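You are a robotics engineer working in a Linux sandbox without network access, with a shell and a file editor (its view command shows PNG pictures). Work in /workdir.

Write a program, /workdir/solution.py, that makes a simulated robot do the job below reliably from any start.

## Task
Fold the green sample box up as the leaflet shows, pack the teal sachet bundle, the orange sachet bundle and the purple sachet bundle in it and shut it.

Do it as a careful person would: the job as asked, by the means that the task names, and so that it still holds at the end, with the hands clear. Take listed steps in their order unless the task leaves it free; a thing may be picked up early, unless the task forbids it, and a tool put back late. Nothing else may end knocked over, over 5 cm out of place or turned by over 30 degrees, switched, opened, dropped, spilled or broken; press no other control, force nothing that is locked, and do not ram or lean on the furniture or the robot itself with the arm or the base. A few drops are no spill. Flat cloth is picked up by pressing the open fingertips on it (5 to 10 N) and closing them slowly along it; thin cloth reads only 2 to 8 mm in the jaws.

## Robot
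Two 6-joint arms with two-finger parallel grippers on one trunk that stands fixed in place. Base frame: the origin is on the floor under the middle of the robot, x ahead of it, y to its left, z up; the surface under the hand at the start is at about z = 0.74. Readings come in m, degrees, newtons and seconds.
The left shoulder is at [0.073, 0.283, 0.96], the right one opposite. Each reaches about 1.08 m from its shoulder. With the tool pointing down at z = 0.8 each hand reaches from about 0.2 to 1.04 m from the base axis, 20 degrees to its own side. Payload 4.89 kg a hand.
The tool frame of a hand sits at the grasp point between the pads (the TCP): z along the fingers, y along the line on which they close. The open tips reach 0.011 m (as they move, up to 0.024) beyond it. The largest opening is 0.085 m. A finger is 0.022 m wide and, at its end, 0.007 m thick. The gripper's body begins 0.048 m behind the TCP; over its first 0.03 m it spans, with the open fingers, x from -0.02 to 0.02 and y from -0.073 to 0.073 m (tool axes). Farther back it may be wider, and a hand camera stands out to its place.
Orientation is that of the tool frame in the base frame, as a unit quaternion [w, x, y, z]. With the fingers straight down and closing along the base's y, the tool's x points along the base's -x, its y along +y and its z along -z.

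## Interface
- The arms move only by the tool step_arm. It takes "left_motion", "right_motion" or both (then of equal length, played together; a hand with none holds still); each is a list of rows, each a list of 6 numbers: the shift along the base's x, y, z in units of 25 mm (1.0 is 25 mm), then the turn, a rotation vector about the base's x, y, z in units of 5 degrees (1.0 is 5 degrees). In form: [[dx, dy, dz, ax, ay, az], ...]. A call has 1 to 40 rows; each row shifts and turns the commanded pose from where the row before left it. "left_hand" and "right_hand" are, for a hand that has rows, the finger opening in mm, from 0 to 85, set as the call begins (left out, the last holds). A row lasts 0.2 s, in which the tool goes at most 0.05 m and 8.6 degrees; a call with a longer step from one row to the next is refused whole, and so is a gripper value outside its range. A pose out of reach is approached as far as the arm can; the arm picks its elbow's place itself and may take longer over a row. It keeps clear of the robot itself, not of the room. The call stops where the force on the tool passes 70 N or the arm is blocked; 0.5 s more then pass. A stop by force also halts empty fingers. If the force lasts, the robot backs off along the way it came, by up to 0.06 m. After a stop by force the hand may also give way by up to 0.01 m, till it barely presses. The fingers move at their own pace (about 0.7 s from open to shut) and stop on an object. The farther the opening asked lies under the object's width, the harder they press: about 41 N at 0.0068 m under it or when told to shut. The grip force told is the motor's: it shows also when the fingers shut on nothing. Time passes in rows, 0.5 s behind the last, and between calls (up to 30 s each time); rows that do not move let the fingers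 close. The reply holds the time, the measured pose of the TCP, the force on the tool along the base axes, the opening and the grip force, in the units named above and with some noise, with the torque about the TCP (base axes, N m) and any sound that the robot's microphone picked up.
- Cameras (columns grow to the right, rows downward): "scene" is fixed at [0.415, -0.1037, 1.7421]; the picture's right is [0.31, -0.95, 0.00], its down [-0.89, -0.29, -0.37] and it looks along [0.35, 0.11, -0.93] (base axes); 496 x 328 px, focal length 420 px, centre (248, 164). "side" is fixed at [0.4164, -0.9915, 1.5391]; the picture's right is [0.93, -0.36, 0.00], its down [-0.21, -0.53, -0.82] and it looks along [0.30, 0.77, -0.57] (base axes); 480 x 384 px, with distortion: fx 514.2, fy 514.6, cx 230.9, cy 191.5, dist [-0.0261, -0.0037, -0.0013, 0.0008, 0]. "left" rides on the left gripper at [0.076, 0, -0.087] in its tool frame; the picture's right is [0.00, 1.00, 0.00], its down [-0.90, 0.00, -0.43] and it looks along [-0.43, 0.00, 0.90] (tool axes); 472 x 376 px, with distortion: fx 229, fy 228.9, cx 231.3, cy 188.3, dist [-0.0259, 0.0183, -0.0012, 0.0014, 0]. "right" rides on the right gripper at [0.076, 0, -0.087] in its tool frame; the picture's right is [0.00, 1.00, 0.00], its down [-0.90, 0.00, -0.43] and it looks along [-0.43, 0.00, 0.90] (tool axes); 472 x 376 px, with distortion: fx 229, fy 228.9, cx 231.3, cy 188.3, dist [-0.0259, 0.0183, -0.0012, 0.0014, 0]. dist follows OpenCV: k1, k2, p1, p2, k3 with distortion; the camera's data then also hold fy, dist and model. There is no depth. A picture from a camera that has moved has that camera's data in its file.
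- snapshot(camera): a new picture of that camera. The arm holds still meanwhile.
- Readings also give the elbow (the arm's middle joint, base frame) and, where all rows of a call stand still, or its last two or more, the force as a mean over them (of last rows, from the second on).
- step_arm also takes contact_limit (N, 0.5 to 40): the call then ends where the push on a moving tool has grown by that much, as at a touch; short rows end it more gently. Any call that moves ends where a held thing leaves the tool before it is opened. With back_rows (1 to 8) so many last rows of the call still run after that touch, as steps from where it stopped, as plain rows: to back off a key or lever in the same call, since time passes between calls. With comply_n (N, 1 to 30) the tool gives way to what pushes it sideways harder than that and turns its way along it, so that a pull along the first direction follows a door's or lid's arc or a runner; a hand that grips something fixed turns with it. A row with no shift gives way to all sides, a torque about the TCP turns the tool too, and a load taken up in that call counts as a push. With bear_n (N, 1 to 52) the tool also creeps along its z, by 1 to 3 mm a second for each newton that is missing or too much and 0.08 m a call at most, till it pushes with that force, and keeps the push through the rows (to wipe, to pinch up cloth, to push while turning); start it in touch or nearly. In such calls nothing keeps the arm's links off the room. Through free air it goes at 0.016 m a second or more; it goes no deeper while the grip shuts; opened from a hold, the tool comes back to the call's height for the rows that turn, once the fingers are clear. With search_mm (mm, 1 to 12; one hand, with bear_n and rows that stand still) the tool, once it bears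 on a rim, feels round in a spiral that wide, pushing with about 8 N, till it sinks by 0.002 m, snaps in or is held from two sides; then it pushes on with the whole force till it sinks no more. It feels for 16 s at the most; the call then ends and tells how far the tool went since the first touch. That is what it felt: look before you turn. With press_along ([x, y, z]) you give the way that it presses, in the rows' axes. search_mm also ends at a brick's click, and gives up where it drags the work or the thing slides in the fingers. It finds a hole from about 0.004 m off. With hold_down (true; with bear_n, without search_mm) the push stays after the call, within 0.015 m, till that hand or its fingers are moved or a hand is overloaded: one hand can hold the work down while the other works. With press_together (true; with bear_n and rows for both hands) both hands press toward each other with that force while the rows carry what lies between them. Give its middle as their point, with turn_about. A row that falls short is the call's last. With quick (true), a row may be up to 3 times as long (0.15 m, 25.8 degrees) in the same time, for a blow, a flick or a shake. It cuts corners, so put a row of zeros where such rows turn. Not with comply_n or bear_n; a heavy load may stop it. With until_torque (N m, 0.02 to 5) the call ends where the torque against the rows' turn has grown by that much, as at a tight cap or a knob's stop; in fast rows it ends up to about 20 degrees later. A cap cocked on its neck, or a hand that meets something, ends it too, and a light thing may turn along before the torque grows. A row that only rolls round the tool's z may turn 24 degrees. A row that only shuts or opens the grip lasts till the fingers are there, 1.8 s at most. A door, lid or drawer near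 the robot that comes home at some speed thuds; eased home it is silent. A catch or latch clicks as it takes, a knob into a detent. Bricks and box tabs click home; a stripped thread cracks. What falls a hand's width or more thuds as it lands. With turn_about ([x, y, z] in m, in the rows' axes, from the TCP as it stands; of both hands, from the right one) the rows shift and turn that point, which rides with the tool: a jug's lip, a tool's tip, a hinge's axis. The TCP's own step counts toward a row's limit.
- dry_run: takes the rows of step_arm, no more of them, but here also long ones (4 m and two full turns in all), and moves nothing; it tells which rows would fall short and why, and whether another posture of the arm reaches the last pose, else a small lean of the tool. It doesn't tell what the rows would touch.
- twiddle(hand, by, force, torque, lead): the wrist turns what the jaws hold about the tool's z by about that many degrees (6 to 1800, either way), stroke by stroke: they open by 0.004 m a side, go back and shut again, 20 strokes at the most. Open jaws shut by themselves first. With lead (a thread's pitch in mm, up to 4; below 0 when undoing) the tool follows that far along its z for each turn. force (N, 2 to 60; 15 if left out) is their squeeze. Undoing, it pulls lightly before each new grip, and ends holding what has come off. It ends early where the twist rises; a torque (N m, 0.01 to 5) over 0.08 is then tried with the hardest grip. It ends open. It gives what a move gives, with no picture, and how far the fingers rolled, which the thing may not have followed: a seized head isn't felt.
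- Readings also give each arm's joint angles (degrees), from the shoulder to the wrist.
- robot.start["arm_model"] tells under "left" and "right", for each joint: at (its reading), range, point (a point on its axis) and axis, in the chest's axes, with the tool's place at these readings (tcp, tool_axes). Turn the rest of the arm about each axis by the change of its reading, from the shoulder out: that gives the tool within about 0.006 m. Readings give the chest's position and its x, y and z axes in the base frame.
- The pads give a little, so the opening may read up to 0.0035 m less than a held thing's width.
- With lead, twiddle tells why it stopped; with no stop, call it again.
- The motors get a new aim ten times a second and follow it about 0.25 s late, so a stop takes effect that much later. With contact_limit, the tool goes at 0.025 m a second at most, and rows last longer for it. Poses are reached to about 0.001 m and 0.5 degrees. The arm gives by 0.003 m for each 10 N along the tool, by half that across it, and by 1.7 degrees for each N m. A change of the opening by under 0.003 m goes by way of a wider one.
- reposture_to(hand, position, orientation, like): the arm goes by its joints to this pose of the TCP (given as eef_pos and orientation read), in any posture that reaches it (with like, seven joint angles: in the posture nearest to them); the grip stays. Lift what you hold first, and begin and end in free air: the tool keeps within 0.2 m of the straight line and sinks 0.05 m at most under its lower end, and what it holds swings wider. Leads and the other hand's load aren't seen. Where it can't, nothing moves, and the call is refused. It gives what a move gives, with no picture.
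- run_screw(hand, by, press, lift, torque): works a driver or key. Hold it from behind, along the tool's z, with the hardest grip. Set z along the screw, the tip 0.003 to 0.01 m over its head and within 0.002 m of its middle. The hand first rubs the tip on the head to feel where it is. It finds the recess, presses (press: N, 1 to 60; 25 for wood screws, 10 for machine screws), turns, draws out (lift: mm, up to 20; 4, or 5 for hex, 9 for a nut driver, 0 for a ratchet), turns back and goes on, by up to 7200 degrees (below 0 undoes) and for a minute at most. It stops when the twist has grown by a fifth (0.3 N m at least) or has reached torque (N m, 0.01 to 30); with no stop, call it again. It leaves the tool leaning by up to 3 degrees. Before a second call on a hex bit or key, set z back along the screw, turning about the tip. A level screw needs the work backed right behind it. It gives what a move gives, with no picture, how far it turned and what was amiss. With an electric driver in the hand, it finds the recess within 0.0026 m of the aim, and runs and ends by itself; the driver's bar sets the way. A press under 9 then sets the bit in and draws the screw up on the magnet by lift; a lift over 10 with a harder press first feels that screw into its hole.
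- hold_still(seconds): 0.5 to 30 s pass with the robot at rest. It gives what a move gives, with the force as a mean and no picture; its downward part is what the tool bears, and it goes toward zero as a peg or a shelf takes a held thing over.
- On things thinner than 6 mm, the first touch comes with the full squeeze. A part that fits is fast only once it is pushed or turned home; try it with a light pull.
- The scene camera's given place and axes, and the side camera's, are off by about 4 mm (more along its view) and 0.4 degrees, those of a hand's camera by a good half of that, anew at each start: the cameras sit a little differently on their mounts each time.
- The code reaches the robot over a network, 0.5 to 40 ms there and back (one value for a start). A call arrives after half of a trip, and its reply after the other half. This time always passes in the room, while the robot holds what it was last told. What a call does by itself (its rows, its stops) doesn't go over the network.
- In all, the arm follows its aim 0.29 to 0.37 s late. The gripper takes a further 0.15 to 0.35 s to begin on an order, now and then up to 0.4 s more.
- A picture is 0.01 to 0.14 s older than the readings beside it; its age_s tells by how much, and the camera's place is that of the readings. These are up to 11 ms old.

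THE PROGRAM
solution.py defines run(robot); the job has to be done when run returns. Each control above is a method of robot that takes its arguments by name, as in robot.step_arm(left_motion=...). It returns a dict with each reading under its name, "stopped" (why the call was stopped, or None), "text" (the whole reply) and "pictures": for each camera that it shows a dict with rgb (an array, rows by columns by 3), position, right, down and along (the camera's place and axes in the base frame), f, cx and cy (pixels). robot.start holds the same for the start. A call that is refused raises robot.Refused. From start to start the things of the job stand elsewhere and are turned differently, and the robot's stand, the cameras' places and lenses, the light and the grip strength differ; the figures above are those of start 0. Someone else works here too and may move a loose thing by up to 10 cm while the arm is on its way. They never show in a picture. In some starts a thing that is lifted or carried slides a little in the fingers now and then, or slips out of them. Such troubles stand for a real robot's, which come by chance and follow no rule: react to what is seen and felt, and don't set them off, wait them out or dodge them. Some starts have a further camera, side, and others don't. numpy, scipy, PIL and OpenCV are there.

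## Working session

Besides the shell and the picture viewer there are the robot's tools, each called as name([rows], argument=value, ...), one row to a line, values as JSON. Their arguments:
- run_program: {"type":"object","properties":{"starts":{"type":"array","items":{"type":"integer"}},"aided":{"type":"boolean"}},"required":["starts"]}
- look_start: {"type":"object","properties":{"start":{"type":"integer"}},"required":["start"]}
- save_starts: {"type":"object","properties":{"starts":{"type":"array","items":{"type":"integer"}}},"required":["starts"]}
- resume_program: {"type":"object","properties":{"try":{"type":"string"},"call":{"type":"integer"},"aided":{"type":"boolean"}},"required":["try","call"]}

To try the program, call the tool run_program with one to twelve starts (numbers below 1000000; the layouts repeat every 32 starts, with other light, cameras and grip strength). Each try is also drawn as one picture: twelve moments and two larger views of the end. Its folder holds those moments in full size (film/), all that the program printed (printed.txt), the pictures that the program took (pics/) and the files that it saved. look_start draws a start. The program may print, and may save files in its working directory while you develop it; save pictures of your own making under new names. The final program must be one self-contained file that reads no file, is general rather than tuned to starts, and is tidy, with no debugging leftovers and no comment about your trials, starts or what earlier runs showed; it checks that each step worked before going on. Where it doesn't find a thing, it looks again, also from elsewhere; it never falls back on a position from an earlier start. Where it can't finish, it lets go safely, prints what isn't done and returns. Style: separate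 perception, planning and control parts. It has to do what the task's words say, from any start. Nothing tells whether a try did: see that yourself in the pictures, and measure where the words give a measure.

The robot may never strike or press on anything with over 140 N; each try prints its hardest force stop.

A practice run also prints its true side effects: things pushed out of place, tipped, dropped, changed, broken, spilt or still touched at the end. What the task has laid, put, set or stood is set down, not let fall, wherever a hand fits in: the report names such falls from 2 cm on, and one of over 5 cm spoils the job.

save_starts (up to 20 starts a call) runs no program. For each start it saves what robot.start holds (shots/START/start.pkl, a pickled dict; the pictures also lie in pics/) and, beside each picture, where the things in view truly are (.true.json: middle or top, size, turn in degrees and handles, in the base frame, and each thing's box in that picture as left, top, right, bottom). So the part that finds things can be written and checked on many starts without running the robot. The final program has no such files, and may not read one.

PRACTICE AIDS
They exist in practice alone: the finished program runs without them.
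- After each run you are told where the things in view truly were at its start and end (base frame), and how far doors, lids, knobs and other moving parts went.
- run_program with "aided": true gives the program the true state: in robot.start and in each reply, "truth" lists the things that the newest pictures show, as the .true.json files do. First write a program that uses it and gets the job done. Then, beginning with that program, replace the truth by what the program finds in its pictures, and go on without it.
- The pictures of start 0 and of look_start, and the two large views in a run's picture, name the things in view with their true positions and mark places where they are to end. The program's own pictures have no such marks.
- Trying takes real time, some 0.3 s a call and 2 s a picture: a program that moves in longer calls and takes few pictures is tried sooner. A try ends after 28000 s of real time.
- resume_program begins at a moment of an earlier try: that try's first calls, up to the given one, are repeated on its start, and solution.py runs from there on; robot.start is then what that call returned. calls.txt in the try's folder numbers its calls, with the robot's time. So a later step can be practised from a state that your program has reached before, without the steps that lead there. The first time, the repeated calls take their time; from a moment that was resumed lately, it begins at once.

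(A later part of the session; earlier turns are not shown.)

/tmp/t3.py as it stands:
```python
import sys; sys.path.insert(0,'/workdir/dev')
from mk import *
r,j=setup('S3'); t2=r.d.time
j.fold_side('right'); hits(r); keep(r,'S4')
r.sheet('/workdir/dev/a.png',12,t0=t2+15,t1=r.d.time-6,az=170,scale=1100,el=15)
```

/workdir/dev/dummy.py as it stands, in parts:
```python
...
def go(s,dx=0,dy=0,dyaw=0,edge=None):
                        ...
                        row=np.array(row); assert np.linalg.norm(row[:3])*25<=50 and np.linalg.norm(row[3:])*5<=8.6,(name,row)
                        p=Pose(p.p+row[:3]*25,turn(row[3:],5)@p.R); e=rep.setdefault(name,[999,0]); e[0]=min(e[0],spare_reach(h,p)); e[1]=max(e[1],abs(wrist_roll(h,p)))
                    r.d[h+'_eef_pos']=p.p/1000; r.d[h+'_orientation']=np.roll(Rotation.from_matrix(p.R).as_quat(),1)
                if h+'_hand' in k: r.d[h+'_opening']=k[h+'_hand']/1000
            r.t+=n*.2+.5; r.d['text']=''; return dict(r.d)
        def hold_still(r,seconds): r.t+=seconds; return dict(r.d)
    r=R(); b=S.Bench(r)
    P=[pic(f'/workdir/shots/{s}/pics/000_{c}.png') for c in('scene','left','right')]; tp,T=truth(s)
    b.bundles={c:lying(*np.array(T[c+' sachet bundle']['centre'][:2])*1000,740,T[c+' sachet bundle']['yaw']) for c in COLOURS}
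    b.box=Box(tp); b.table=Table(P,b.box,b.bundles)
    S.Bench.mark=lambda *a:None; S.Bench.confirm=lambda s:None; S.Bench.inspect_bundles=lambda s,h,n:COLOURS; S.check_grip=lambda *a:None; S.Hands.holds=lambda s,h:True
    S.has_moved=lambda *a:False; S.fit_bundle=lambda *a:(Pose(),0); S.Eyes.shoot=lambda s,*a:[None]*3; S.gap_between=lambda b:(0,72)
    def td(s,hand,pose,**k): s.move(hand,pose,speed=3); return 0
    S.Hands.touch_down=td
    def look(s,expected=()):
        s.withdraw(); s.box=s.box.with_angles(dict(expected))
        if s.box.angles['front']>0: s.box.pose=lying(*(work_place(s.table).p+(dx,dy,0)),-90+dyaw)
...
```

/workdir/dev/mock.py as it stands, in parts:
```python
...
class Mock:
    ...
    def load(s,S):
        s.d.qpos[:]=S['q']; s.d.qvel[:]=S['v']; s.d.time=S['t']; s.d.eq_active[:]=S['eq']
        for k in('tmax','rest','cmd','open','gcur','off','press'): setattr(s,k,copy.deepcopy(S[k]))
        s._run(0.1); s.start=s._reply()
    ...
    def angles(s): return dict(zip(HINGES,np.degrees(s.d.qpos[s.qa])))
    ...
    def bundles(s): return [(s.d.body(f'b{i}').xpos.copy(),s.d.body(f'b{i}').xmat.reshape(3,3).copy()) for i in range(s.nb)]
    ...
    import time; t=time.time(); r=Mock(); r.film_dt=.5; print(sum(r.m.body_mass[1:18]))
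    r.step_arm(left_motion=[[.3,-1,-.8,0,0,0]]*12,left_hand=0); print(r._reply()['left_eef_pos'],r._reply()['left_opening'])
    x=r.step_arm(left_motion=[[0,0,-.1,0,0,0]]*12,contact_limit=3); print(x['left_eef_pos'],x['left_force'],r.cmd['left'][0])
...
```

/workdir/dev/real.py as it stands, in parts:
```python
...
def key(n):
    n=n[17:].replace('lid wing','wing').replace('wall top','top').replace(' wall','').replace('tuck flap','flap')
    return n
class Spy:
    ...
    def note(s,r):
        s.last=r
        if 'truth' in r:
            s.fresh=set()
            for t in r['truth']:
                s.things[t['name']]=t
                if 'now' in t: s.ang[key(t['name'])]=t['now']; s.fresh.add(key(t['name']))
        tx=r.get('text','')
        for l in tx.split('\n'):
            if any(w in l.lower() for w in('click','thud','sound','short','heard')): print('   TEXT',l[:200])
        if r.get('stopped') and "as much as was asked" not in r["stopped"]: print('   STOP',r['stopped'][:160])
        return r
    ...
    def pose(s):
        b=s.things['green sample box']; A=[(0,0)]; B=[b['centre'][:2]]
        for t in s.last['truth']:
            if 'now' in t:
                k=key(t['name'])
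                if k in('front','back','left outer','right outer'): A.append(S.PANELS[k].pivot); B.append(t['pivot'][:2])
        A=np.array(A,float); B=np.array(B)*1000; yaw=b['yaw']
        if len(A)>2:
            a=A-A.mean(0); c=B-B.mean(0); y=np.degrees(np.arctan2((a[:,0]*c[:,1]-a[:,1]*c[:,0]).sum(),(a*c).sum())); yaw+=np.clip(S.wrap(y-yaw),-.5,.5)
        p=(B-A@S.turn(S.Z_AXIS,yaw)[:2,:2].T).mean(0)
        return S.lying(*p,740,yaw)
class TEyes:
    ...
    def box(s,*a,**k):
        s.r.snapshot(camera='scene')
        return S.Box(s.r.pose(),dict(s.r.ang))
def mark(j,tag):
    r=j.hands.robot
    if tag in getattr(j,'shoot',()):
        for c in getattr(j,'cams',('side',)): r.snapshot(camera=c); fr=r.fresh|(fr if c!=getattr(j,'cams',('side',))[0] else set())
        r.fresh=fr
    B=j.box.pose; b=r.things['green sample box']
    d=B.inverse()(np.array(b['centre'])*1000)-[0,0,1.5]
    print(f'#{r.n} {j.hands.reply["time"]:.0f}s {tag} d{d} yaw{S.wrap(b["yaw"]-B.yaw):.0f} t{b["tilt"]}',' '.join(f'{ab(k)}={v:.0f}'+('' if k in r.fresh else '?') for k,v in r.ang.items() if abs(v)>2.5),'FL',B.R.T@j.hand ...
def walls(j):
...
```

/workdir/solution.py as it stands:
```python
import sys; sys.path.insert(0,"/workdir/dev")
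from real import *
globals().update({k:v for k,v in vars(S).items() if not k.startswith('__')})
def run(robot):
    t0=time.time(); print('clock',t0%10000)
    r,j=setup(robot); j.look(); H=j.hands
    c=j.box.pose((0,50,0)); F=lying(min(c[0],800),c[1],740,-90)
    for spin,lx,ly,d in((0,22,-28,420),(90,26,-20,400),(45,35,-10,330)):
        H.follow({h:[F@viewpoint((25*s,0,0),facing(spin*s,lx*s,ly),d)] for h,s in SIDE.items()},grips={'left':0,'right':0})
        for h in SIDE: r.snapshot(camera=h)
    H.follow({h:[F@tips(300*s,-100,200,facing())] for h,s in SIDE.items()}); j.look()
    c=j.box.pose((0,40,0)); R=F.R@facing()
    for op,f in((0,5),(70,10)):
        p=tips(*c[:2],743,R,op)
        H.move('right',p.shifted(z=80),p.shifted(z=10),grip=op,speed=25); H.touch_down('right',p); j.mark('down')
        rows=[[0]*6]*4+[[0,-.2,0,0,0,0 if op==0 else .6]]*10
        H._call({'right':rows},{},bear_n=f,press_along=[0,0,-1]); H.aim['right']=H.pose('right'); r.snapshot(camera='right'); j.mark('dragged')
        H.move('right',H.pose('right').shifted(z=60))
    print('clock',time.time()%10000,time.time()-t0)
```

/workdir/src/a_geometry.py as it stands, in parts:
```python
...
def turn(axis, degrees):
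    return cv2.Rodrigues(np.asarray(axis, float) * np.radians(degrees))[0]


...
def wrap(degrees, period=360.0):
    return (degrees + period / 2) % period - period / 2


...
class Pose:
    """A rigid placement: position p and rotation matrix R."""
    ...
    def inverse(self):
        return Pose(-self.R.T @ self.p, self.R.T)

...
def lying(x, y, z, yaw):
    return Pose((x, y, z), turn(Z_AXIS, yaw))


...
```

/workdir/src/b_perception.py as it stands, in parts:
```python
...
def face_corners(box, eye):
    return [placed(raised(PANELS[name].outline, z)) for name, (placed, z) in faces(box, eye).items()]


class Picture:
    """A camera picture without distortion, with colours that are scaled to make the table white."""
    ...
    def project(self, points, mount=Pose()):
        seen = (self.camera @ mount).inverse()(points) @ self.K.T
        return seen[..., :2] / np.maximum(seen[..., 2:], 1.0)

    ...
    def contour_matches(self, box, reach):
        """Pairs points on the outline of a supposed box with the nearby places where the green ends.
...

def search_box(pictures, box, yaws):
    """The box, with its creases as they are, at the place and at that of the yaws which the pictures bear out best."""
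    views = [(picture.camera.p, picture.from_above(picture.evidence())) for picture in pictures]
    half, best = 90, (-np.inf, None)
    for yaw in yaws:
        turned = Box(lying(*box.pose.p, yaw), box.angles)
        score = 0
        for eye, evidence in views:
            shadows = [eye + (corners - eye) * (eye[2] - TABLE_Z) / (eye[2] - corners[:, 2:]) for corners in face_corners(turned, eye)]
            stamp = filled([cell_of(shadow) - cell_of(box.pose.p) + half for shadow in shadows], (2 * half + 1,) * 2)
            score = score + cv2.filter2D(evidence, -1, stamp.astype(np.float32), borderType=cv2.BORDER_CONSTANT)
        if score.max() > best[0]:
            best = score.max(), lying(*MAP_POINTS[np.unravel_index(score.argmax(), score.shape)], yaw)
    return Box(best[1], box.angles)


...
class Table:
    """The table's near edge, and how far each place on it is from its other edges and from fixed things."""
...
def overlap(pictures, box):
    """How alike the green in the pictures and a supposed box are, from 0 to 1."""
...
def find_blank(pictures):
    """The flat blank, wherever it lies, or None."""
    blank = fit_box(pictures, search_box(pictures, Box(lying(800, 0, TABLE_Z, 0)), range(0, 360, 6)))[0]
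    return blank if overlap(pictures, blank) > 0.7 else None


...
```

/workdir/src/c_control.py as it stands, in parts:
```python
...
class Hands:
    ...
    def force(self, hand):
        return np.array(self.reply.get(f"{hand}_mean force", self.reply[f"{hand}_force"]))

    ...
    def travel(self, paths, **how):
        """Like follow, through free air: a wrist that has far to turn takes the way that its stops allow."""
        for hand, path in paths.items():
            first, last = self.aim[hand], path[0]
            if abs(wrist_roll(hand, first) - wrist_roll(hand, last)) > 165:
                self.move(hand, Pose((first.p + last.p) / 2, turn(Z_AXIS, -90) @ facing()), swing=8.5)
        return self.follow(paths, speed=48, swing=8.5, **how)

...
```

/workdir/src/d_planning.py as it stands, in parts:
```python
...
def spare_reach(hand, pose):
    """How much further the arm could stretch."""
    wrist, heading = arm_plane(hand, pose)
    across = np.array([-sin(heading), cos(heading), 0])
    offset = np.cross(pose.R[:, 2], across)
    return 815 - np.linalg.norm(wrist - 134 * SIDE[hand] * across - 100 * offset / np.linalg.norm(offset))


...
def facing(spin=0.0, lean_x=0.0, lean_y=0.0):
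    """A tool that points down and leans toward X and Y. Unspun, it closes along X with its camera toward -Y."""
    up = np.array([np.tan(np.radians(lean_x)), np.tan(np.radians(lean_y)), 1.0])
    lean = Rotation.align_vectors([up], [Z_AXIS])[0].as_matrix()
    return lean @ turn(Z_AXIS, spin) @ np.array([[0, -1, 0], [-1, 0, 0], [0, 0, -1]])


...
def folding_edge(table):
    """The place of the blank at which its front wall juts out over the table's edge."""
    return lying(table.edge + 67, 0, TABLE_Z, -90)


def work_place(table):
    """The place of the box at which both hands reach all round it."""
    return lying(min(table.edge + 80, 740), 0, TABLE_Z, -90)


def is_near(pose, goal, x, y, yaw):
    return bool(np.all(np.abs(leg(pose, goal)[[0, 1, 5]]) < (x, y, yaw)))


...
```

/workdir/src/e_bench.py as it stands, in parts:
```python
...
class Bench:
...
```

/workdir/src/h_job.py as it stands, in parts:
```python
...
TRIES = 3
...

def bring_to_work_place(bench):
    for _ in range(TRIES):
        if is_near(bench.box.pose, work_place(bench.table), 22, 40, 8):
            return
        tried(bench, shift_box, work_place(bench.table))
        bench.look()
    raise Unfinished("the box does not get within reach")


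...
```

```bash
cd /workdir/dev; cat > tail.py <<'E'
# ---- dev harness
import pickle,time,traceback
np.set_printoptions(precision=1,suppress=True,linewidth=220)
def ab(n): return ''.join(w[0] for w in n.split()) if ' ' in n else n
def key(n): return n[17:].replace('lid wing','wing').replace('wall top','top').replace(' wall','').replace('tuck flap','flap')
class Spy:
    def __init__(s,robot):
        s._r=robot; s.start=robot.start; s.Refused=robot.Refused; s.ang=dict.fromkeys(CREASES,0.); s.fresh=set(); s.things={}; s.n=0; s.shots=[]; s.kind=''; s.note(robot.start,'')
    def note(s,r,kind):
        s.last=r
        if not(kind==s.kind=='snapshot'): s.fresh=set(); s.seen={}
        s.kind=kind
        for t in r.get('truth',()):
            s.things[t['name']]=t; s.seen[t['name']]=t
            if 'now' in t: s.ang[key(t['name'])]=t['now']; s.fresh.add(key(t['name']))
        if kind=='snapshot': s.shots=s.shots[-8:]+list(r['pictures'].items())
        for l in r.get('text','').split('\n'):
            if any(w in l.lower() for w in('short','heard')): print(f'   #{s.n} TEXT',l[:200])
        if r.get('stopped') and "as much as was asked" not in r["stopped"]: print(f'   #{s.n} STOP',r['stopped'][:90])
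        return r
    def __getattr__(s,k):
        f=getattr(s._r,k)
        def g(*a,**kw): s.n+=1; return s.note(f(*a,**kw),k)
        return g
    def pose(s):
        b=s.things['green sample box']; A=[(0,0)]; B=[b['centre'][:2]]
        for t in s.seen.values():
            if 'now' in t and key(t['name']) in('front','back','left outer','right outer'): A.append(PANELS[key(t['name'])].pivot); B.append(t['pivot'][:2])
        A=np.array(A,float); B=np.array(B)*1000; yaw=b['yaw']
        if len(A)>2:
            a=A-A.mean(0); c=B-B.mean(0); y=np.degrees(np.arctan2((a[:,0]*c[:,1]-a[:,1]*c[:,0]).sum(),(a*c).sum())); yaw+=np.clip(wrap(y-yaw),-.5,.5)
        return lying(*(B-A@turn(Z_AXIS,yaw)[:2,:2].T).mean(0),740,yaw)
NET=True
def mark(j,tag,colour=None,pose=None):
    r=j.hands.robot; B=j.box.pose; head=f'#{r.n} {j.hands.reply["time"]:.0f}s {tag}'; aided='green sample box' in r.things
    if tag in getattr(j,'shoot',()):
        for c in CAMERAS: r.snapshot(camera=c)
    if tag in('look','survey'):
        T=Box(r.pose(),dict(r.ang)) if aided else j.box; d=B.inverse()(T.pose.p)[:2]; dy=wrap(T.pose.yaw-B.yaw)
        P=[Picture(n,x,j.eyes.mounts[n]) for n,x in r.shots[-3:]]
        print(head.upper(),f'{B.p[:2]} {B.yaw:.1f} err{d} {dy:.1f} ov{overlap(P,j.box):.2f}',' '.join(f'{ab(k)}={j.box.angles[k]:.0f}/{v:.0f}'+('' if k in r.fresh else '?') for k,v in T.angles.items() if max(abs(v),j.box.angles[k])>4 and k not in j.locked),f'cpu{time.process_time():.0f}')
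        if tag=='survey': print('   edge',j.table.edge,{c:(p.p[:2],(p.p[:2]-np.array(r.things[c+' sachet bundle']['centre'][:2])*1000) if aided else 0) for c,p in j.bundles.items()})
        tup=lambda p:(p.p,p.R)
        pickle.dump(dict(shots=r.shots[-3:],mounts={k:tup(m) for k,m in j.eyes.mounts.items()},box=(tup(B),j.box.angles),true=(tup(T.pose),T.angles,r.fresh),locked=j.locked,bundles={c:tup(p) for c,p in j.bundles.items()},table=vars(j.table),ask=getattr(j,'ask',None)),open(f'state_{r.n:03d}.pkl','wb'))
        if NET and aided:
            bad=[k for k in r.fresh if abs(T.angles[k]-j.box.angles[k])>18 and k not in j.locked]
            if bad or np.abs(d).max()>6 or abs(dy)>3: print('   !!!! NET',bad); j.box=Box(T.pose,{k:T.angles[k] if k in r.fresh else j.box.angles[k] for k in CREASES})
        return
    if not aided: print(head,'FL',B.R.T@j.hands.force('left'),'FR',B.R.T@j.hands.force('right')); return
    if colour:
        t=r.things[colour+' sachet bundle']; c=np.array(t['centre'])*1000
        print(head,'true in box',B.inverse()(c),f"yaw{wrap(t['yaw']-B.yaw-90,180):.0f} t{t['tilt']}",f"err{(pose.p+(0,0,11)-c)} {wrap(pose.yaw-t['yaw'],180):.0f}" if pose else ''); return
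    b=r.things['green sample box']; d=B.inverse()(np.array(b['centre'])*1000)-[0,0,1.5]
    print(head,f'd{d} yaw{wrap(b["yaw"]-B.yaw):.0f} t{b["tilt"]}',' '.join(f'{ab(k)}={v:.0f}' for k,v in r.ang.items() if abs(v)>2.5 and k in r.fresh and k not in j.locked),'FL',B.R.T@j.hands.force('left'),'FR',B.R.T@j.hands.force('right'),f"sp{getattr(j.hands,'spare',999):.0f}"); j.hands.spare=999
Bench.mark=mark
_look=Bench.look
def look_(j,expected=()):
    j.ask=((j.box.pose.p,j.box.pose.R),dict(j.box.angles),expected); _look(j,expected)
Bench.look=look_
def restore(robot,path,n=None):
    """bench as saved at a look"""
    d=pickle.load(open(path,'rb')); r=Spy(robot); r.n=n or int(path[-7:-4])
    if 'left_eef_pos' not in r.start: r.start={**r.start,**robot.hold_still(seconds=.5)}; r.n+=1
    j=Bench(r); j.eyes.mounts={k:Pose(*m) for k,m in d['mounts'].items()}
    j.box=Box(Pose(*d['box'][0]),d['box'][1]); j.locked=d['locked']; j.bundles={c:Pose(*p) for c,p in d['bundles'].items()}
    j.table=Table.__new__(Table); vars(j.table).update(d['table']); return j
_run=run
def run(robot): _run(Spy(robot))
E
cat > build.py <<'E'
import glob,sys,re
FILES=sorted(glob.glob('/workdir/src/*.py'))
def source(): return '\n\n'.join(open(f).read() for f in FILES)
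def module():
    import types; m=types.ModuleType('sol'); sys.modules['sol']=m
    for f in FILES+['/workdir/dev/tail.py']: exec(compile(open(f).read(),f,'exec'),m.__dict__)
    return m
def final(): return ''.join(l for l in source().splitlines(True) if not re.match(r'\s*(self|bench)\.mark\(',l) and not l.rstrip().endswith('# dev'))
if __name__=='__main__':
    if len(sys.argv)>1: text=source()+'\n\n'+open('/workdir/dev/tail.py').read()+(sys.stdin.read() if sys.argv[1]=='-' else '')
    else: text=final()
    compile(text,'solution.py','exec'); open('/workdir/solution.py','w').write(text)
E
cat > pt.py <<'E'
import sys,glob,json,time; sys.path.insert(0,'/workdir/dev')
import build,vis,cv2
S=build.module()
globals().update({k:v for k,v in vars(S).items() if not k.startswith('__')})
def pic(f,mounts={}):
    n=f.split('_')[-1][:-4]; return Picture(n,vis.load(f),mounts.get(n,Pose()))
def truth(s):
    T={}
    for f in glob.glob(f'/workdir/shots/{s%32}/pics/*.true.json'):
        d=json.load(open(f))
        for t in (d if isinstance(d,list) else d['things']): T[t['name']]=t
    class R: pass
    r=R(); r.things=r.seen=T
    return Spy.pose(r),T
def draw(p,box,sc=2,reach=None):
    im=cv2.resize(np.clip(p.rgb*185,0,255).astype(np.uint8)[...,::-1],None,fx=sc,fy=sc,interpolation=cv2.INTER_CUBIC)
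    if box:
        for c in face_corners(box,p.camera.p): cv2.polylines(im,[np.round(np.clip((p.project(c)+.5)*sc-.5,-5000,5000)*8).astype(np.int32)],True,(0,0,255),1,cv2.LINE_AA,3)
    if reach:
        for u in p.contour_matches(box,reach)[2]: cv2.circle(im,tuple(np.round((u+.5)*sc-.5).astype(int)),1,(0,255,255),-1)
    return im
def state(f):
    d=pickle.load(open(f,'rb')); M={k:Pose(*m) for k,m in d['mounts'].items()}
    d['P']=[Picture(n,x,M[n]) for n,x in d['shots']]; d['B']=Box(Pose(*d['box'][0]),d['box'][1]); d['T']=Box(Pose(*d['true'][0]),d['true'][1]); return d
def row(ims):
    h=max(i.shape[0] for i in ims); return np.hstack([np.pad(i,((0,h-i.shape[0]),(0,0),(0,0))) for i in ims])
E
rm real.py mk.py; python3 dummy.py
```

```text
22 e630 494s withdraw:68/101 slide:10/101 fold_front:164/75 lift_back:37/80 fold_back:49/89 fold_ears:167/103 fold_side:158/92 pack:30/79 spread:193/74 fold_wing:202/98 fold_flap:116/108 shut_lid:68/78
12 e678 564s withdraw:21/150 park:14/72 slide:9/158 fold_front:122/76 lift_back:7/80 fold_back:19/89 fold_ears:141/103 fold_side:130/92 pack:40/78 spread:167/74 fold_wing:172/98 fold_flap:89/109 shut_lid:43/79
lift_back: a pose is out of reach
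fold_back: a pose is out of reach
12 e678 509s withdraw:21/150 park:14/72 slide:9/158 fold_front:122/76 ?:131/86 fold_ears:99/106 fold_side:90/179 pack:44/80 spread:136/71 fold_wing:109/101 fold_flap:33/115 shut_lid:4/78
12 e678 565s withdraw:21/150 park:14/72 slide:9/158 fold_front:122/76 lift_back:29/81 fold_back:41/93 fold_ears:99/106 fold_side:93/179 pack:44/82 spread:164/78 fold_wing:109/101 fold_flap:106/103 shut_lid:46/81
lift_back: a pose is out of reach
fold_back: a pose is out of reach
12 e678 509s withdraw:21/150 park:14/72 slide:9/158 fold_front:122/76 ?:133/86 fold_ears:107/113 fold_side:101/180 pack:44/81 spread:163/77 fold_wing:123/108 fold_flap:49/122 shut_lid:41/84
12 e678 565s withdraw:21/150 park:14/72 slide:9/158 fold_front:122/76 lift_back:17/82 fold_back:29/99 fold_ears:107/113 fold_side:101/180 pack:44/79 spread:127/72 fold_wing:123/108 fold_flap:87/96 shut_lid:10/75
0 e578 532s withdraw:81/104 park:61/79 slide:133/80 fold_front:208/75 lift_back:63/77 fold_back:74/86 fold_ears:202/107 fold_side:202/179 pack:87/78 spread:234/69 fold_wing:229/102 fold_flap:142/111 shut_lid:103/75
24 e574 566s withdraw:72/153 park:64/95 slide:23/160 fold_front:211/75 lift_back:93/79 fold_back:105/89 fold_ears:214/104 fold_side:209/93 pack:40/93 spread:241/73 fold_wing:253/99 fold_flap:165/107 shut_lid:114/77
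```

```bash
cd /workdir; sed -i 's/lying(table.edge + 67, 0, TABLE_Z, -90)/lying(table.edge + 67, -35, TABLE_Z, -90)/; s/lying(min(table.edge + 80, 740), 0, TABLE_Z, -90)/lying(min(table.edge + 78, 738), -35, TABLE_Z, -90)/' src/d_planning.py; sed -i 's/wrist_roll(hand, last)) > 165/wrist_roll(hand, last)) > 135/' src/c_control.py; sed -i 's/work_place(bench.table), 22, 40, 8)/work_place(bench.table), 22, 35, 7)/' src/h_job.py; cd dev; sed -i 's/go(22); go(12);.*/go(12,21,34,7); go(12,21,-34,-7); go(12,21,-34,7); go(12,21,34,-7); go(0,-21,-34,7)/' dummy.py; (python3 dummy.py &  python3 t3.py | grep -v "\] [0-9]*s$"; wait); python3 build.py dev
```

```text
lift_back: a pose is out of reach
fold_back: a pose is out of reach
12 e678 513s withdraw:21/150 park:14/72 slide:9/158 fold_front:105/79 ?:142/86 fold_ears:120/110 fold_side:130/100 pack:40/78 spread:153/74 fold_wing:120/105 fold_flap:44/118 shut_lid:25/81
12 e678 570s withdraw:21/150 park:14/72 slide:9/158 fold_front:105/79 lift_back:33/80 fold_back:45/91 fold_ears:85/104 fold_side:99/94 pack:44/83 spread:169/79 fold_wing:103/99 fold_flap:112/107 shut_lid:60/82
lift_back: a pose is out of reach
fold_back: a pose is out of reach
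12 e678 513s withdraw:21/150 park:14/72 slide:9/158 fold_front:105/79 ?:126/88 fold_ears:93/116 fold_side:121/106 pack:44/83 spread:169/79 fold_wing:126/110 fold_flap:56/125 shut_lid:55/86
12 e678 568s withdraw:21/150 park:14/72 slide:9/158 fold_front:105/79 lift_back:26/79 fold_back:38/96 fold_ears:119/110 fold_side:129/100 pack:40/78 spread:151/75 fold_wing:119/104 fold_flap:100/100 shut_lid:31/78
0 e578 536s withdraw:60/115 park:38/79 slide:133/80 fold_front:188/78 lift_back:73/79 fold_back:70/82 fold_ears:194/119 fold_side:225/108 pack:63/80 spread:275/78 fold_wing:249/113 fold_flap:167/125 shut_lid:160/84
```

```bash
cd /workdir; python3 - <<'E'
p='src/h_job.py'; s=open(p).read()
s=s.replace('''def bring_to_work_place(bench):
    for _ in range(TRIES):
        if is_near(bench.box.pose, work_place(bench.table), 22, 35, 7):
            return
''','''def bring_to_work_place(bench):
    goal = work_place(bench.table)
    for _ in range(TRIES):
        if is_near(bench.box.pose, goal, 22, 35, 7) and spare_reach("right", bench.box.pose @ Pose((0, 130, 120), facing())) > 0:
            return
''') if 0 else s
open(p,'w').write(s)
E
python3 dev/build.py dev
```

```text
(no output)
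```

run_program(starts=[22,0,2,12], aided=true)

```text
start 22: the program ran to its end; ended at 28 s after 36 calls; force stops 0; side effects: none; picture: runs/037_start22/film.png
truly, at the start (base frame, m): green sample box middle [0.752, -0.021, 0.741], turned -67.0 degrees; teal sachet bundle middle [0.996, 0.259, 0.751], turned 124.0 degrees; green sample box inside top [0.756, -0.02, 0.743], turned -67.0 degrees; orange sachet bundle middle [0.826, 0.293, 0.751], turned -156.0 degrees; purple sachet bundle middle [0.91, -0.363, 0.751], turned 117.0 degrees; green sample box left inner wall middle [0.675, 0.16, 0.741], turned to 0.0 degrees (shut 90.0, open 0.0); green sample box left wall top middle [0.686, 0.132, 0.741], turned to 0.0 degrees (shut 90.0, open 0.0); green sample box left front ear middle [0.631, 0.065, 0.741], turned to -0.0 degrees (shut 90.0, open 0.0); green sample box left outer wall middle [0.698, 0.104, 0.741], turned to -0.0 degrees (shut 90.0, open 0.0); green sample box left back ear middle [0.773, 0.126, 0.741], turned to 0.0 degrees (shut 90.0, open 0.0); green sample box right front ear middle [0.731, -0.169, 0.741], turned to -0.0 degrees (shut 90.0, open 0.0); green sample box right inner wall middle [0.829, -0.202, 0.741], turned to 0.0 degrees (shut 90.0, open 0.0); green sample box right wall top middle [0.818, -0.175, 0.741], turned to 0.0 degrees (shut 90.0, open 0.0); green sample box right outer wall middle [0.805, -0.146, 0.741], turned to -0.0 degrees (shut 90.0, open 0.0); green sample box left lid wing middle [0.85, 0.148, 0.741], turned to 0.0 degrees (shut 90.0, open 0.0); green sample box front wall middle [0.679, -0.052, 0.741], turned to 0.0 degrees (shut 90.0, open 0.0)
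truly, at the end (base frame, m): green sample box middle [0.752, -0.021, 0.741], turned -67.0 degrees; teal sachet bundle middle [0.996, 0.259, 0.751], turned 124.0 degrees; green sample box inside top [0.756, -0.02, 0.743], turned -67.0 degrees; orange sachet bundle middle [0.826, 0.293, 0.751], turned -156.0 degrees; purple sachet bundle middle [0.91, -0.363, 0.751], turned 117.0 degrees; green sample box right front ear middle [0.731, -0.169, 0.741], turned to -0.0 degrees (shut 90.0, open 0.0); green sample box left back ear middle [0.773, 0.126, 0.741], turned to 0.0 degrees (shut 90.0, open 0.0); green sample box left outer wall middle [0.698, 0.104, 0.741], turned to -0.0 degrees (shut 90.0, open 0.0); green sample box left wall top middle [0.686, 0.132, 0.741], turned to 0.0 degrees (shut 90.0, open 0.0); green sample box right outer wall middle [0.805, -0.146, 0.741], turned to -0.0 degrees (shut 90.0, open 0.0); green sample box left inner wall middle [0.675, 0.16, 0.741], turned to 0.0 degrees (shut 90.0, open 0.0); green sample box right wall top middle [0.818, -0.175, 0.741], turned to 0.0 degrees (shut 90.0, open 0.0); green sample box right inner wall middle [0.829, -0.202, 0.741], turned to 0.0 degrees (shut 90.0, open 0.0); green sample box left lid wing middle [0.85, 0.148, 0.741], turned to 0.0 degrees (shut 90.0, open 0.0); green sample box front wall middle [0.679, -0.052, 0.741], turned to 0.0 degrees (shut 90.0, open 0.0); green sample box left front ear middle [0.631, 0.065, 0.741], turned to -0.0 degrees (shut 90.0, open 0.0)
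truly, parts that move: green sample box left inner wall turns from 90 (shut) to 0 (open) degrees: 0 at the start, 0 to 0 on the way, 0 at the end; green sample box left wall top turns from 90 (shut) to 0 (open) degrees: 0 at the start, 0 to 0 on the way, 0 at the end; green sample box left front ear turns from 90 (shut) to 0 (open) degrees: -0 at the start, -0 to -0 on the way, -0 at the end; green sample box left outer wall turns from 90 (shut) to 0 (open) degrees: -0 at the start, -0 to -0 on the way, -0 at the end; green sample box left back ear turns from 90 (shut) to 0 (open) degrees: 0 at the start, 0 to 0 on the way, 0 at the end; green sample box right front ear turns from 90 (shut) to 0 (open) degrees: -0 at the start, -0 to -0 on the way, -0 at the end; green sample box right inner wall turns from 90 (shut) to 0 (open) degrees: 0 at the start, 0 to 0 on the way, 0 at the end; green sample box right wall top turns from 90 (shut) to 0 (open) degrees: 0 at the start, 0 to 0 on the way, 0 at the end
Not done: finding the things, folding the box, packing the bundles, shutting the box (the flat box is not to be seen)

start 0: the program ran to its end; ended at 30 s after 36 calls; force stops 0; side effects: none; picture: runs/037_start0/film.png
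truly, at the start (base frame, m): green sample box middle [0.701, -0.052, 0.741], turned -75.0 degrees; teal sachet bundle middle [0.761, 0.212, 0.751], turned -124.0 degrees; green sample box inside top [0.704, -0.051, 0.743], turned -75.0 degrees; orange sachet bundle middle [0.944, 0.346, 0.751], turned 16.0 degrees; purple sachet bundle middle [0.915, -0.265, 0.751], turned 174.0 degrees; green sample box right front ear middle [0.659, -0.195, 0.741], turned to -0.0 degrees (shut 90.0, open 0.0); green sample box right inner wall middle [0.752, -0.242, 0.741], turned to 0.0 degrees (shut 90.0, open 0.0); green sample box right wall top middle [0.744, -0.213, 0.741], turned to 0.0 degrees (shut 90.0, open 0.0); green sample box right outer wall middle [0.736, -0.183, 0.741], turned to -0.0 degrees (shut 90.0, open 0.0); green sample box right back ear middle [0.809, -0.154, 0.741], turned to 0.0 degrees (shut 90.0, open 0.0); green sample box front wall middle [0.625, -0.072, 0.741], turned to 0.0 degrees (shut 90.0, open 0.0); green sample box left inner wall middle [0.649, 0.138, 0.741], turned to 0.0 degrees (shut 90.0, open 0.0); green sample box left wall top middle [0.657, 0.11, 0.741], turned to -0.0 degrees (shut 90.0, open 0.0); green sample box left back ear middle [0.742, 0.092, 0.741], turned to 0.0 degrees (shut 90.0, open 0.0); green sample box left outer wall middle [0.665, 0.08, 0.741], turned to -0.0 degrees (shut 90.0, open 0.0); green sample box left lid wing middle [0.822, 0.102, 0.741], turned to 0.0 degrees (shut 90.0, open 0.0)
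truly, at the end (base frame, m): green sample box middle [0.701, -0.052, 0.741], turned -75.0 degrees; teal sachet bundle middle [0.761, 0.212, 0.751], turned -124.0 degrees; green sample box inside top [0.704, -0.051, 0.743], turned -75.0 degrees; orange sachet bundle middle [0.944, 0.346, 0.751], turned 16.0 degrees; purple sachet bundle middle [0.915, -0.265, 0.751], turned 174.0 degrees; green sample box right front ear middle [0.659, -0.195, 0.741], turned to -0.0 degrees (shut 90.0, open 0.0); green sample box left outer wall middle [0.665, 0.08, 0.741], turned to -0.0 degrees (shut 90.0, open 0.0); green sample box left wall top middle [0.657, 0.11, 0.741], turned to -0.0 degrees (shut 90.0, open 0.0); green sample box right outer wall middle [0.736, -0.183, 0.741], turned to -0.0 degrees (shut 90.0, open 0.0); green sample box left back ear middle [0.742, 0.092, 0.741], turned to 0.0 degrees (shut 90.0, open 0.0); green sample box right wall top middle [0.744, -0.213, 0.741], turned to 0.0 degrees (shut 90.0, open 0.0); green sample box left inner wall middle [0.649, 0.138, 0.741], turned to 0.0 degrees (shut 90.0, open 0.0); green sample box right inner wall middle [0.752, -0.242, 0.741], turned to 0.0 degrees (shut 90.0, open 0.0); green sample box left front ear middle [0.593, 0.051, 0.741], turned to -0.0 degrees (shut 90.0, open 0.0); green sample box right back ear middle [0.809, -0.154, 0.741], turned to 0.0 degrees (shut 90.0, open 0.0); green sample box front wall middle [0.625, -0.072, 0.741], turned to 0.0 degrees (shut 90.0, open 0.0)
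truly, parts that move: green sample box right front ear turns from 90 (shut) to 0 (open) degrees: -0 at the start, -0 to -0 on the way, -0 at the end; green sample box right inner wall turns from 90 (shut) to 0 (open) degrees: 0 at the start, 0 to 0 on the way, 0 at the end; green sample box right wall top turns from 90 (shut) to 0 (open) degrees: 0 at the start, 0 to 0 on the way, 0 at the end; green sample box right outer wall turns from 90 (shut) to 0 (open) degrees: -0 at the start, -0 to -0 on the way, -0 at the end; green sample box right back ear turns from 90 (shut) to 0 (open) degrees: 0 at the start, 0 to 0 on the way, 0 at the end; green sample box front wall turns from 90 (shut) to 0 (open) degrees: 0 at the start, 0 to 0 on the way, 0 at the end; green sample box left inner wall turns from 90 (shut) to 0 (open) degrees: 0 at the start, 0 to 0 on the way, 0 at the end; green sample box left wall top turns from 90 (shut) to 0 (open) degrees: -0 at the start, -0 to -0 on the way, -0 at the end
Not done: finding the things, folding the box, packing the bundles, shutting the box (the flat box is not to be seen)

start 2: the program ran to its end; ended at 29 s after 36 calls; force stops 0; side effects: none; picture: runs/037_start2/film.png
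truly, at the start (base frame, m): green sample box middle [0.808, -0.042, 0.741], turned 144.0 degrees; teal sachet bundle middle [0.778, 0.309, 0.751], turned -162.0 degrees; green sample box inside top [0.806, -0.045, 0.743], turned 144.0 degrees; orange sachet bundle middle [0.905, 0.241, 0.751], turned 114.0 degrees; purple sachet bundle middle [0.874, -0.304, 0.751], turned 73.0 degrees; green sample box right inner wall middle [0.65, 0.075, 0.741], turned to 0.0 degrees (shut 90.0, open 0.0); green sample box right wall top middle [0.674, 0.057, 0.741], turned to 0.0 degrees (shut 90.0, open 0.0); green sample box right front ear middle [0.752, 0.096, 0.741], turned to -0.0 degrees (shut 90.0, open 0.0); green sample box right outer wall middle [0.699, 0.039, 0.741], turned to -0.0 degrees (shut 90.0, open 0.0); green sample box right lid wing middle [0.621, -0.099, 0.741], turned to 0.0 degrees (shut 90.0, open 0.0); green sample box right back ear middle [0.66, -0.029, 0.741], turned to 0.0 degrees (shut 90.0, open 0.0); green sample box tuck flap middle [0.672, -0.228, 0.741], turned to -0.0 degrees (shut 90.0, open 0.0); green sample box lid middle [0.715, -0.168, 0.741], turned to -0.0 degrees (shut 90.0, open 0.0); green sample box back wall middle [0.761, -0.106, 0.741], turned to -0.0 degrees (shut 90.0, open 0.0); green sample box front wall middle [0.855, 0.021, 0.741], turned to 0.0 degrees (shut 90.0, open 0.0); green sample box left lid wing middle [0.809, -0.238, 0.741], turned to 0.0 degrees (shut 90.0, open 0.0)
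truly, at the end (base frame, m): green sample box middle [0.808, -0.042, 0.741], turned 144.0 degrees; teal sachet bundle middle [0.778, 0.309, 0.751], turned -162.0 degrees; green sample box inside top [0.806, -0.045, 0.743], turned 144.0 degrees; orange sachet bundle middle [0.905, 0.241, 0.751], turned 114.0 degrees; purple sachet bundle middle [0.874, -0.304, 0.751], turned 73.0 degrees; green sample box right front ear middle [0.752, 0.096, 0.741], turned to -0.0 degrees (shut 90.0, open 0.0); green sample box lid middle [0.715, -0.168, 0.741], turned to -0.0 degrees (shut 90.0, open 0.0); green sample box right outer wall middle [0.699, 0.039, 0.741], turned to -0.0 degrees (shut 90.0, open 0.0); green sample box left lid wing middle [0.809, -0.238, 0.741], turned to 0.0 degrees (shut 90.0, open 0.0); green sample box tuck flap middle [0.672, -0.228, 0.741], turned to -0.0 degrees (shut 90.0, open 0.0); green sample box right wall top middle [0.674, 0.057, 0.741], turned to 0.0 degrees (shut 90.0, open 0.0); green sample box back wall middle [0.761, -0.106, 0.741], turned to -0.0 degrees (shut 90.0, open 0.0); green sample box right inner wall middle [0.65, 0.075, 0.741], turned to 0.0 degrees (shut 90.0, open 0.0); green sample box left back ear middle [0.865, -0.18, 0.741], turned to 0.0 degrees (shut 90.0, open 0.0); green sample box front wall middle [0.855, 0.021, 0.741], turned to 0.0 degrees (shut 90.0, open 0.0); green sample box right back ear middle [0.66, -0.029, 0.741], turned to 0.0 degrees (shut 90.0, open 0.0)
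truly, parts that move: green sample box right inner wall turns from 90 (shut) to 0 (open) degrees: 0 at the start, 0 to 0 on the way, 0 at the end; green sample box right wall top turns from 90 (shut) to 0 (open) degrees: 0 at the start, 0 to 0 on the way, 0 at the end; green sample box right front ear turns from 90 (shut) to 0 (open) degrees: -0 at the start, -0 to -0 on the way, -0 at the end; green sample box right outer wall turns from 90 (shut) to 0 (open) degrees: -0 at the start, -0 to -0 on the way, -0 at the end; green sample box right lid wing turns from 90 (shut) to 0 (open) degrees: 0 at the start, 0 to 0 on the way, 0 at the end; green sample box right back ear turns from 90 (shut) to 0 (open) degrees: 0 at the start, 0 to 0 on the way, 0 at the end; green sample box tuck flap turns from 90 (shut) to 0 (open) degrees: -0 at the start, -0 to -0 on the way, -0 at the end; green sample box lid turns from 90 (shut) to 0 (open) degrees: -0 at the start, -0 to -0 on the way, -0 at the end
Not done: finding the things, folding the box, packing the bundles, shutting the box (the flat box is not to be seen)

start 12: the program ran to its end; ended at 29 s after 36 calls; force stops 0; side effects: none; picture: runs/037_start12/film.png
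truly, at the start (base frame, m): green sample box middle [0.866, -0.057, 0.741], turned 98.0 degrees; teal sachet bundle middle [0.739, 0.205, 0.751], turned 176.0 degrees; green sample box inside top [0.862, -0.058, 0.743], turned 98.0 degrees; orange sachet bundle middle [1.051, 0.052, 0.751], turned 165.0 degrees; purple sachet bundle middle [0.897, -0.356, 0.751], turned 61.0 degrees; green sample box right lid wing middle [0.694, 0.038, 0.741], turned to 0.0 degrees (shut 90.0, open 0.0); green sample box right inner wall middle [0.84, 0.138, 0.741], turned to -0.0 degrees (shut 90.0, open 0.0); green sample box left lid wing middle [0.725, -0.194, 0.741], turned to 0.0 degrees (shut 90.0, open 0.0); green sample box right back ear middle [0.772, 0.059, 0.741], turned to 0.0 degrees (shut 90.0, open 0.0); green sample box right wall top middle [0.844, 0.108, 0.741], turned to -0.0 degrees (shut 90.0, open 0.0); green sample box left back ear middle [0.805, -0.194, 0.741], turned to 0.0 degrees (shut 90.0, open 0.0); green sample box right outer wall middle [0.848, 0.078, 0.741], turned to -0.0 degrees (shut 90.0, open 0.0); green sample box tuck flap middle [0.637, -0.088, 0.741], turned to -0.0 degrees (shut 90.0, open 0.0); green sample box left inner wall middle [0.892, -0.252, 0.741], turned to 0.0 degrees (shut 90.0, open 0.0); green sample box left wall top middle [0.888, -0.223, 0.741], turned to -0.0 degrees (shut 90.0, open 0.0); green sample box lid middle [0.71, -0.078, 0.741], turned to -0.0 degrees (shut 90.0, open 0.0)
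truly, at the end (base frame, m): green sample box middle [0.866, -0.057, 0.741], turned 98.0 degrees; teal sachet bundle middle [0.739, 0.205, 0.751], turned 176.0 degrees; green sample box inside top [0.862, -0.058, 0.743], turned 98.0 degrees; orange sachet bundle middle [1.051, 0.052, 0.751], turned 165.0 degrees; purple sachet bundle middle [0.897, -0.356, 0.751], turned 61.0 degrees; green sample box left lid wing middle [0.725, -0.194, 0.741], turned to 0.0 degrees (shut 90.0, open 0.0); green sample box right back ear middle [0.772, 0.059, 0.741], turned to 0.0 degrees (shut 90.0, open 0.0); green sample box left back ear middle [0.805, -0.194, 0.741], turned to 0.0 degrees (shut 90.0, open 0.0); green sample box right lid wing middle [0.694, 0.038, 0.741], turned to 0.0 degrees (shut 90.0, open 0.0); green sample box right wall top middle [0.844, 0.108, 0.741], turned to -0.0 degrees (shut 90.0, open 0.0); green sample box right outer wall middle [0.848, 0.078, 0.741], turned to -0.0 degrees (shut 90.0, open 0.0); green sample box right inner wall middle [0.84, 0.138, 0.741], turned to -0.0 degrees (shut 90.0, open 0.0); green sample box lid middle [0.71, -0.078, 0.741], turned to -0.0 degrees (shut 90.0, open 0.0); green sample box back wall middle [0.787, -0.068, 0.741], turned to -0.0 degrees (shut 90.0, open 0.0); green sample box left outer wall middle [0.883, -0.192, 0.741], turned to -0.0 degrees (shut 90.0, open 0.0); green sample box left wall top middle [0.888, -0.223, 0.741], turned to -0.0 degrees (shut 90.0, open 0.0)
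truly, parts that move: green sample box right lid wing turns from 90 (shut) to 0 (open) degrees: 0 at the start, 0 to 0 on the way, 0 at the end; green sample box right inner wall turns from 90 (shut) to 0 (open) degrees: -0 at the start, -0 to -0 on the way, -0 at the end; green sample box left lid wing turns from 90 (shut) to 0 (open) degrees: 0 at the start, 0 to 0 on the way, 0 at the end; green sample box right back ear turns from 90 (shut) to 0 (open) degrees: 0 at the start, 0 to 0 on the way, 0 at the end; green sample box right wall top turns from 90 (shut) to 0 (open) degrees: -0 at the start, -0 to -0 on the way, -0 at the end; green sample box left back ear turns from 90 (shut) to 0 (open) degrees: 0 at the start, 0 to 0 on the way, 0 at the end; green sample box right outer wall turns from 90 (shut) to 0 (open) degrees: -0 at the start, -0 to -0 on the way, -0 at the end; green sample box tuck flap turns from 90 (shut) to 0 (open) degrees: -0 at the start, -0 to -0 on the way, -0 at the end
Not done: finding the things, folding the box, packing the bundles, shutting the box (the flat box is not to be seen)
```

```bash
cd /workdir/dev; ls ../runs/037_start22/pics | grep png | tr '\n' ' '; cat > t6.py <<'E'
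from pt import *
for s in (22,0,2,12):
    fs=sorted(glob.glob(f'/workdir/runs/037_start{s}/pics/*.png')); fs=[f for f in fs if not f.split('/')[-1].startswith('000')]
    P=[pic(f) for f in fs[:12]]; tp,T=truth(s); b=find_blank(P[:3])
    print(s,b and leg(b.pose,tp),[f'{p.name[0]}{overlap([p],Box(tp)):.2f}' for p in P])
    if s==22: cv2.imwrite('a.png',np.vstack([row([draw(p,Box(tp),1) for p in P[k:k+3]]) for k in (0,6,9)]))
E
python3 t6.py
```

```text
000_left.png 000_right.png 000_scene.png 000_side.png 002_scene.png 003_left.png 004_right.png 007_scene.png 008_left.png 009_right.png 011_scene.png 012_left.png 013_right.png 015_scene.png 016_left.png 017_right.png 020_scene.png 021_left.png 022_right.png 024_scene.png 025_left.png 026_right.png 028_scene.png 029_left.png 030_right.png 032_scene.png 033_left.png 034_right.png 036_scene.png 037_left.png 038_right.png 22 [0.8 2.8 0.  0.  0.  0.1] ['s0.92', 'l0.96', 'r0.95', 's0.90', 'l0.96', 'r0.96', 's0.91', 'l0.96', 'r0.96', 's0.94', 'l0.94', 'r0.93']
0 [0.8 0.1 0.  0.  0.  0.2] ['s0.94', 'l0.94', 'r0.97', 's0.96', 'l0.94', 'r0.96', 's0.94', 'l0.93', 'r0.96', 's0.96', 'l0.95', 'r0.95']
2 [0.  1.  0.  0.  0.  0.3] ['s0.93', 'l0.95', 'r0.97', 's0.93', 'l0.95', 'r0.98', 's0.86', 'l0.95', 'r0.97', 's0.93', 'l0.97', 'r0.96']
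12 [-0.   3.   0.   0.   0.   0.5] ['s0.92', 'l0.96', 'r0.94', 's0.92', 'l0.96', 'r0.95', 's0.92', 'l0.96', 'r0.95', 's0.92', 'l0.94', 'r0.95']
```

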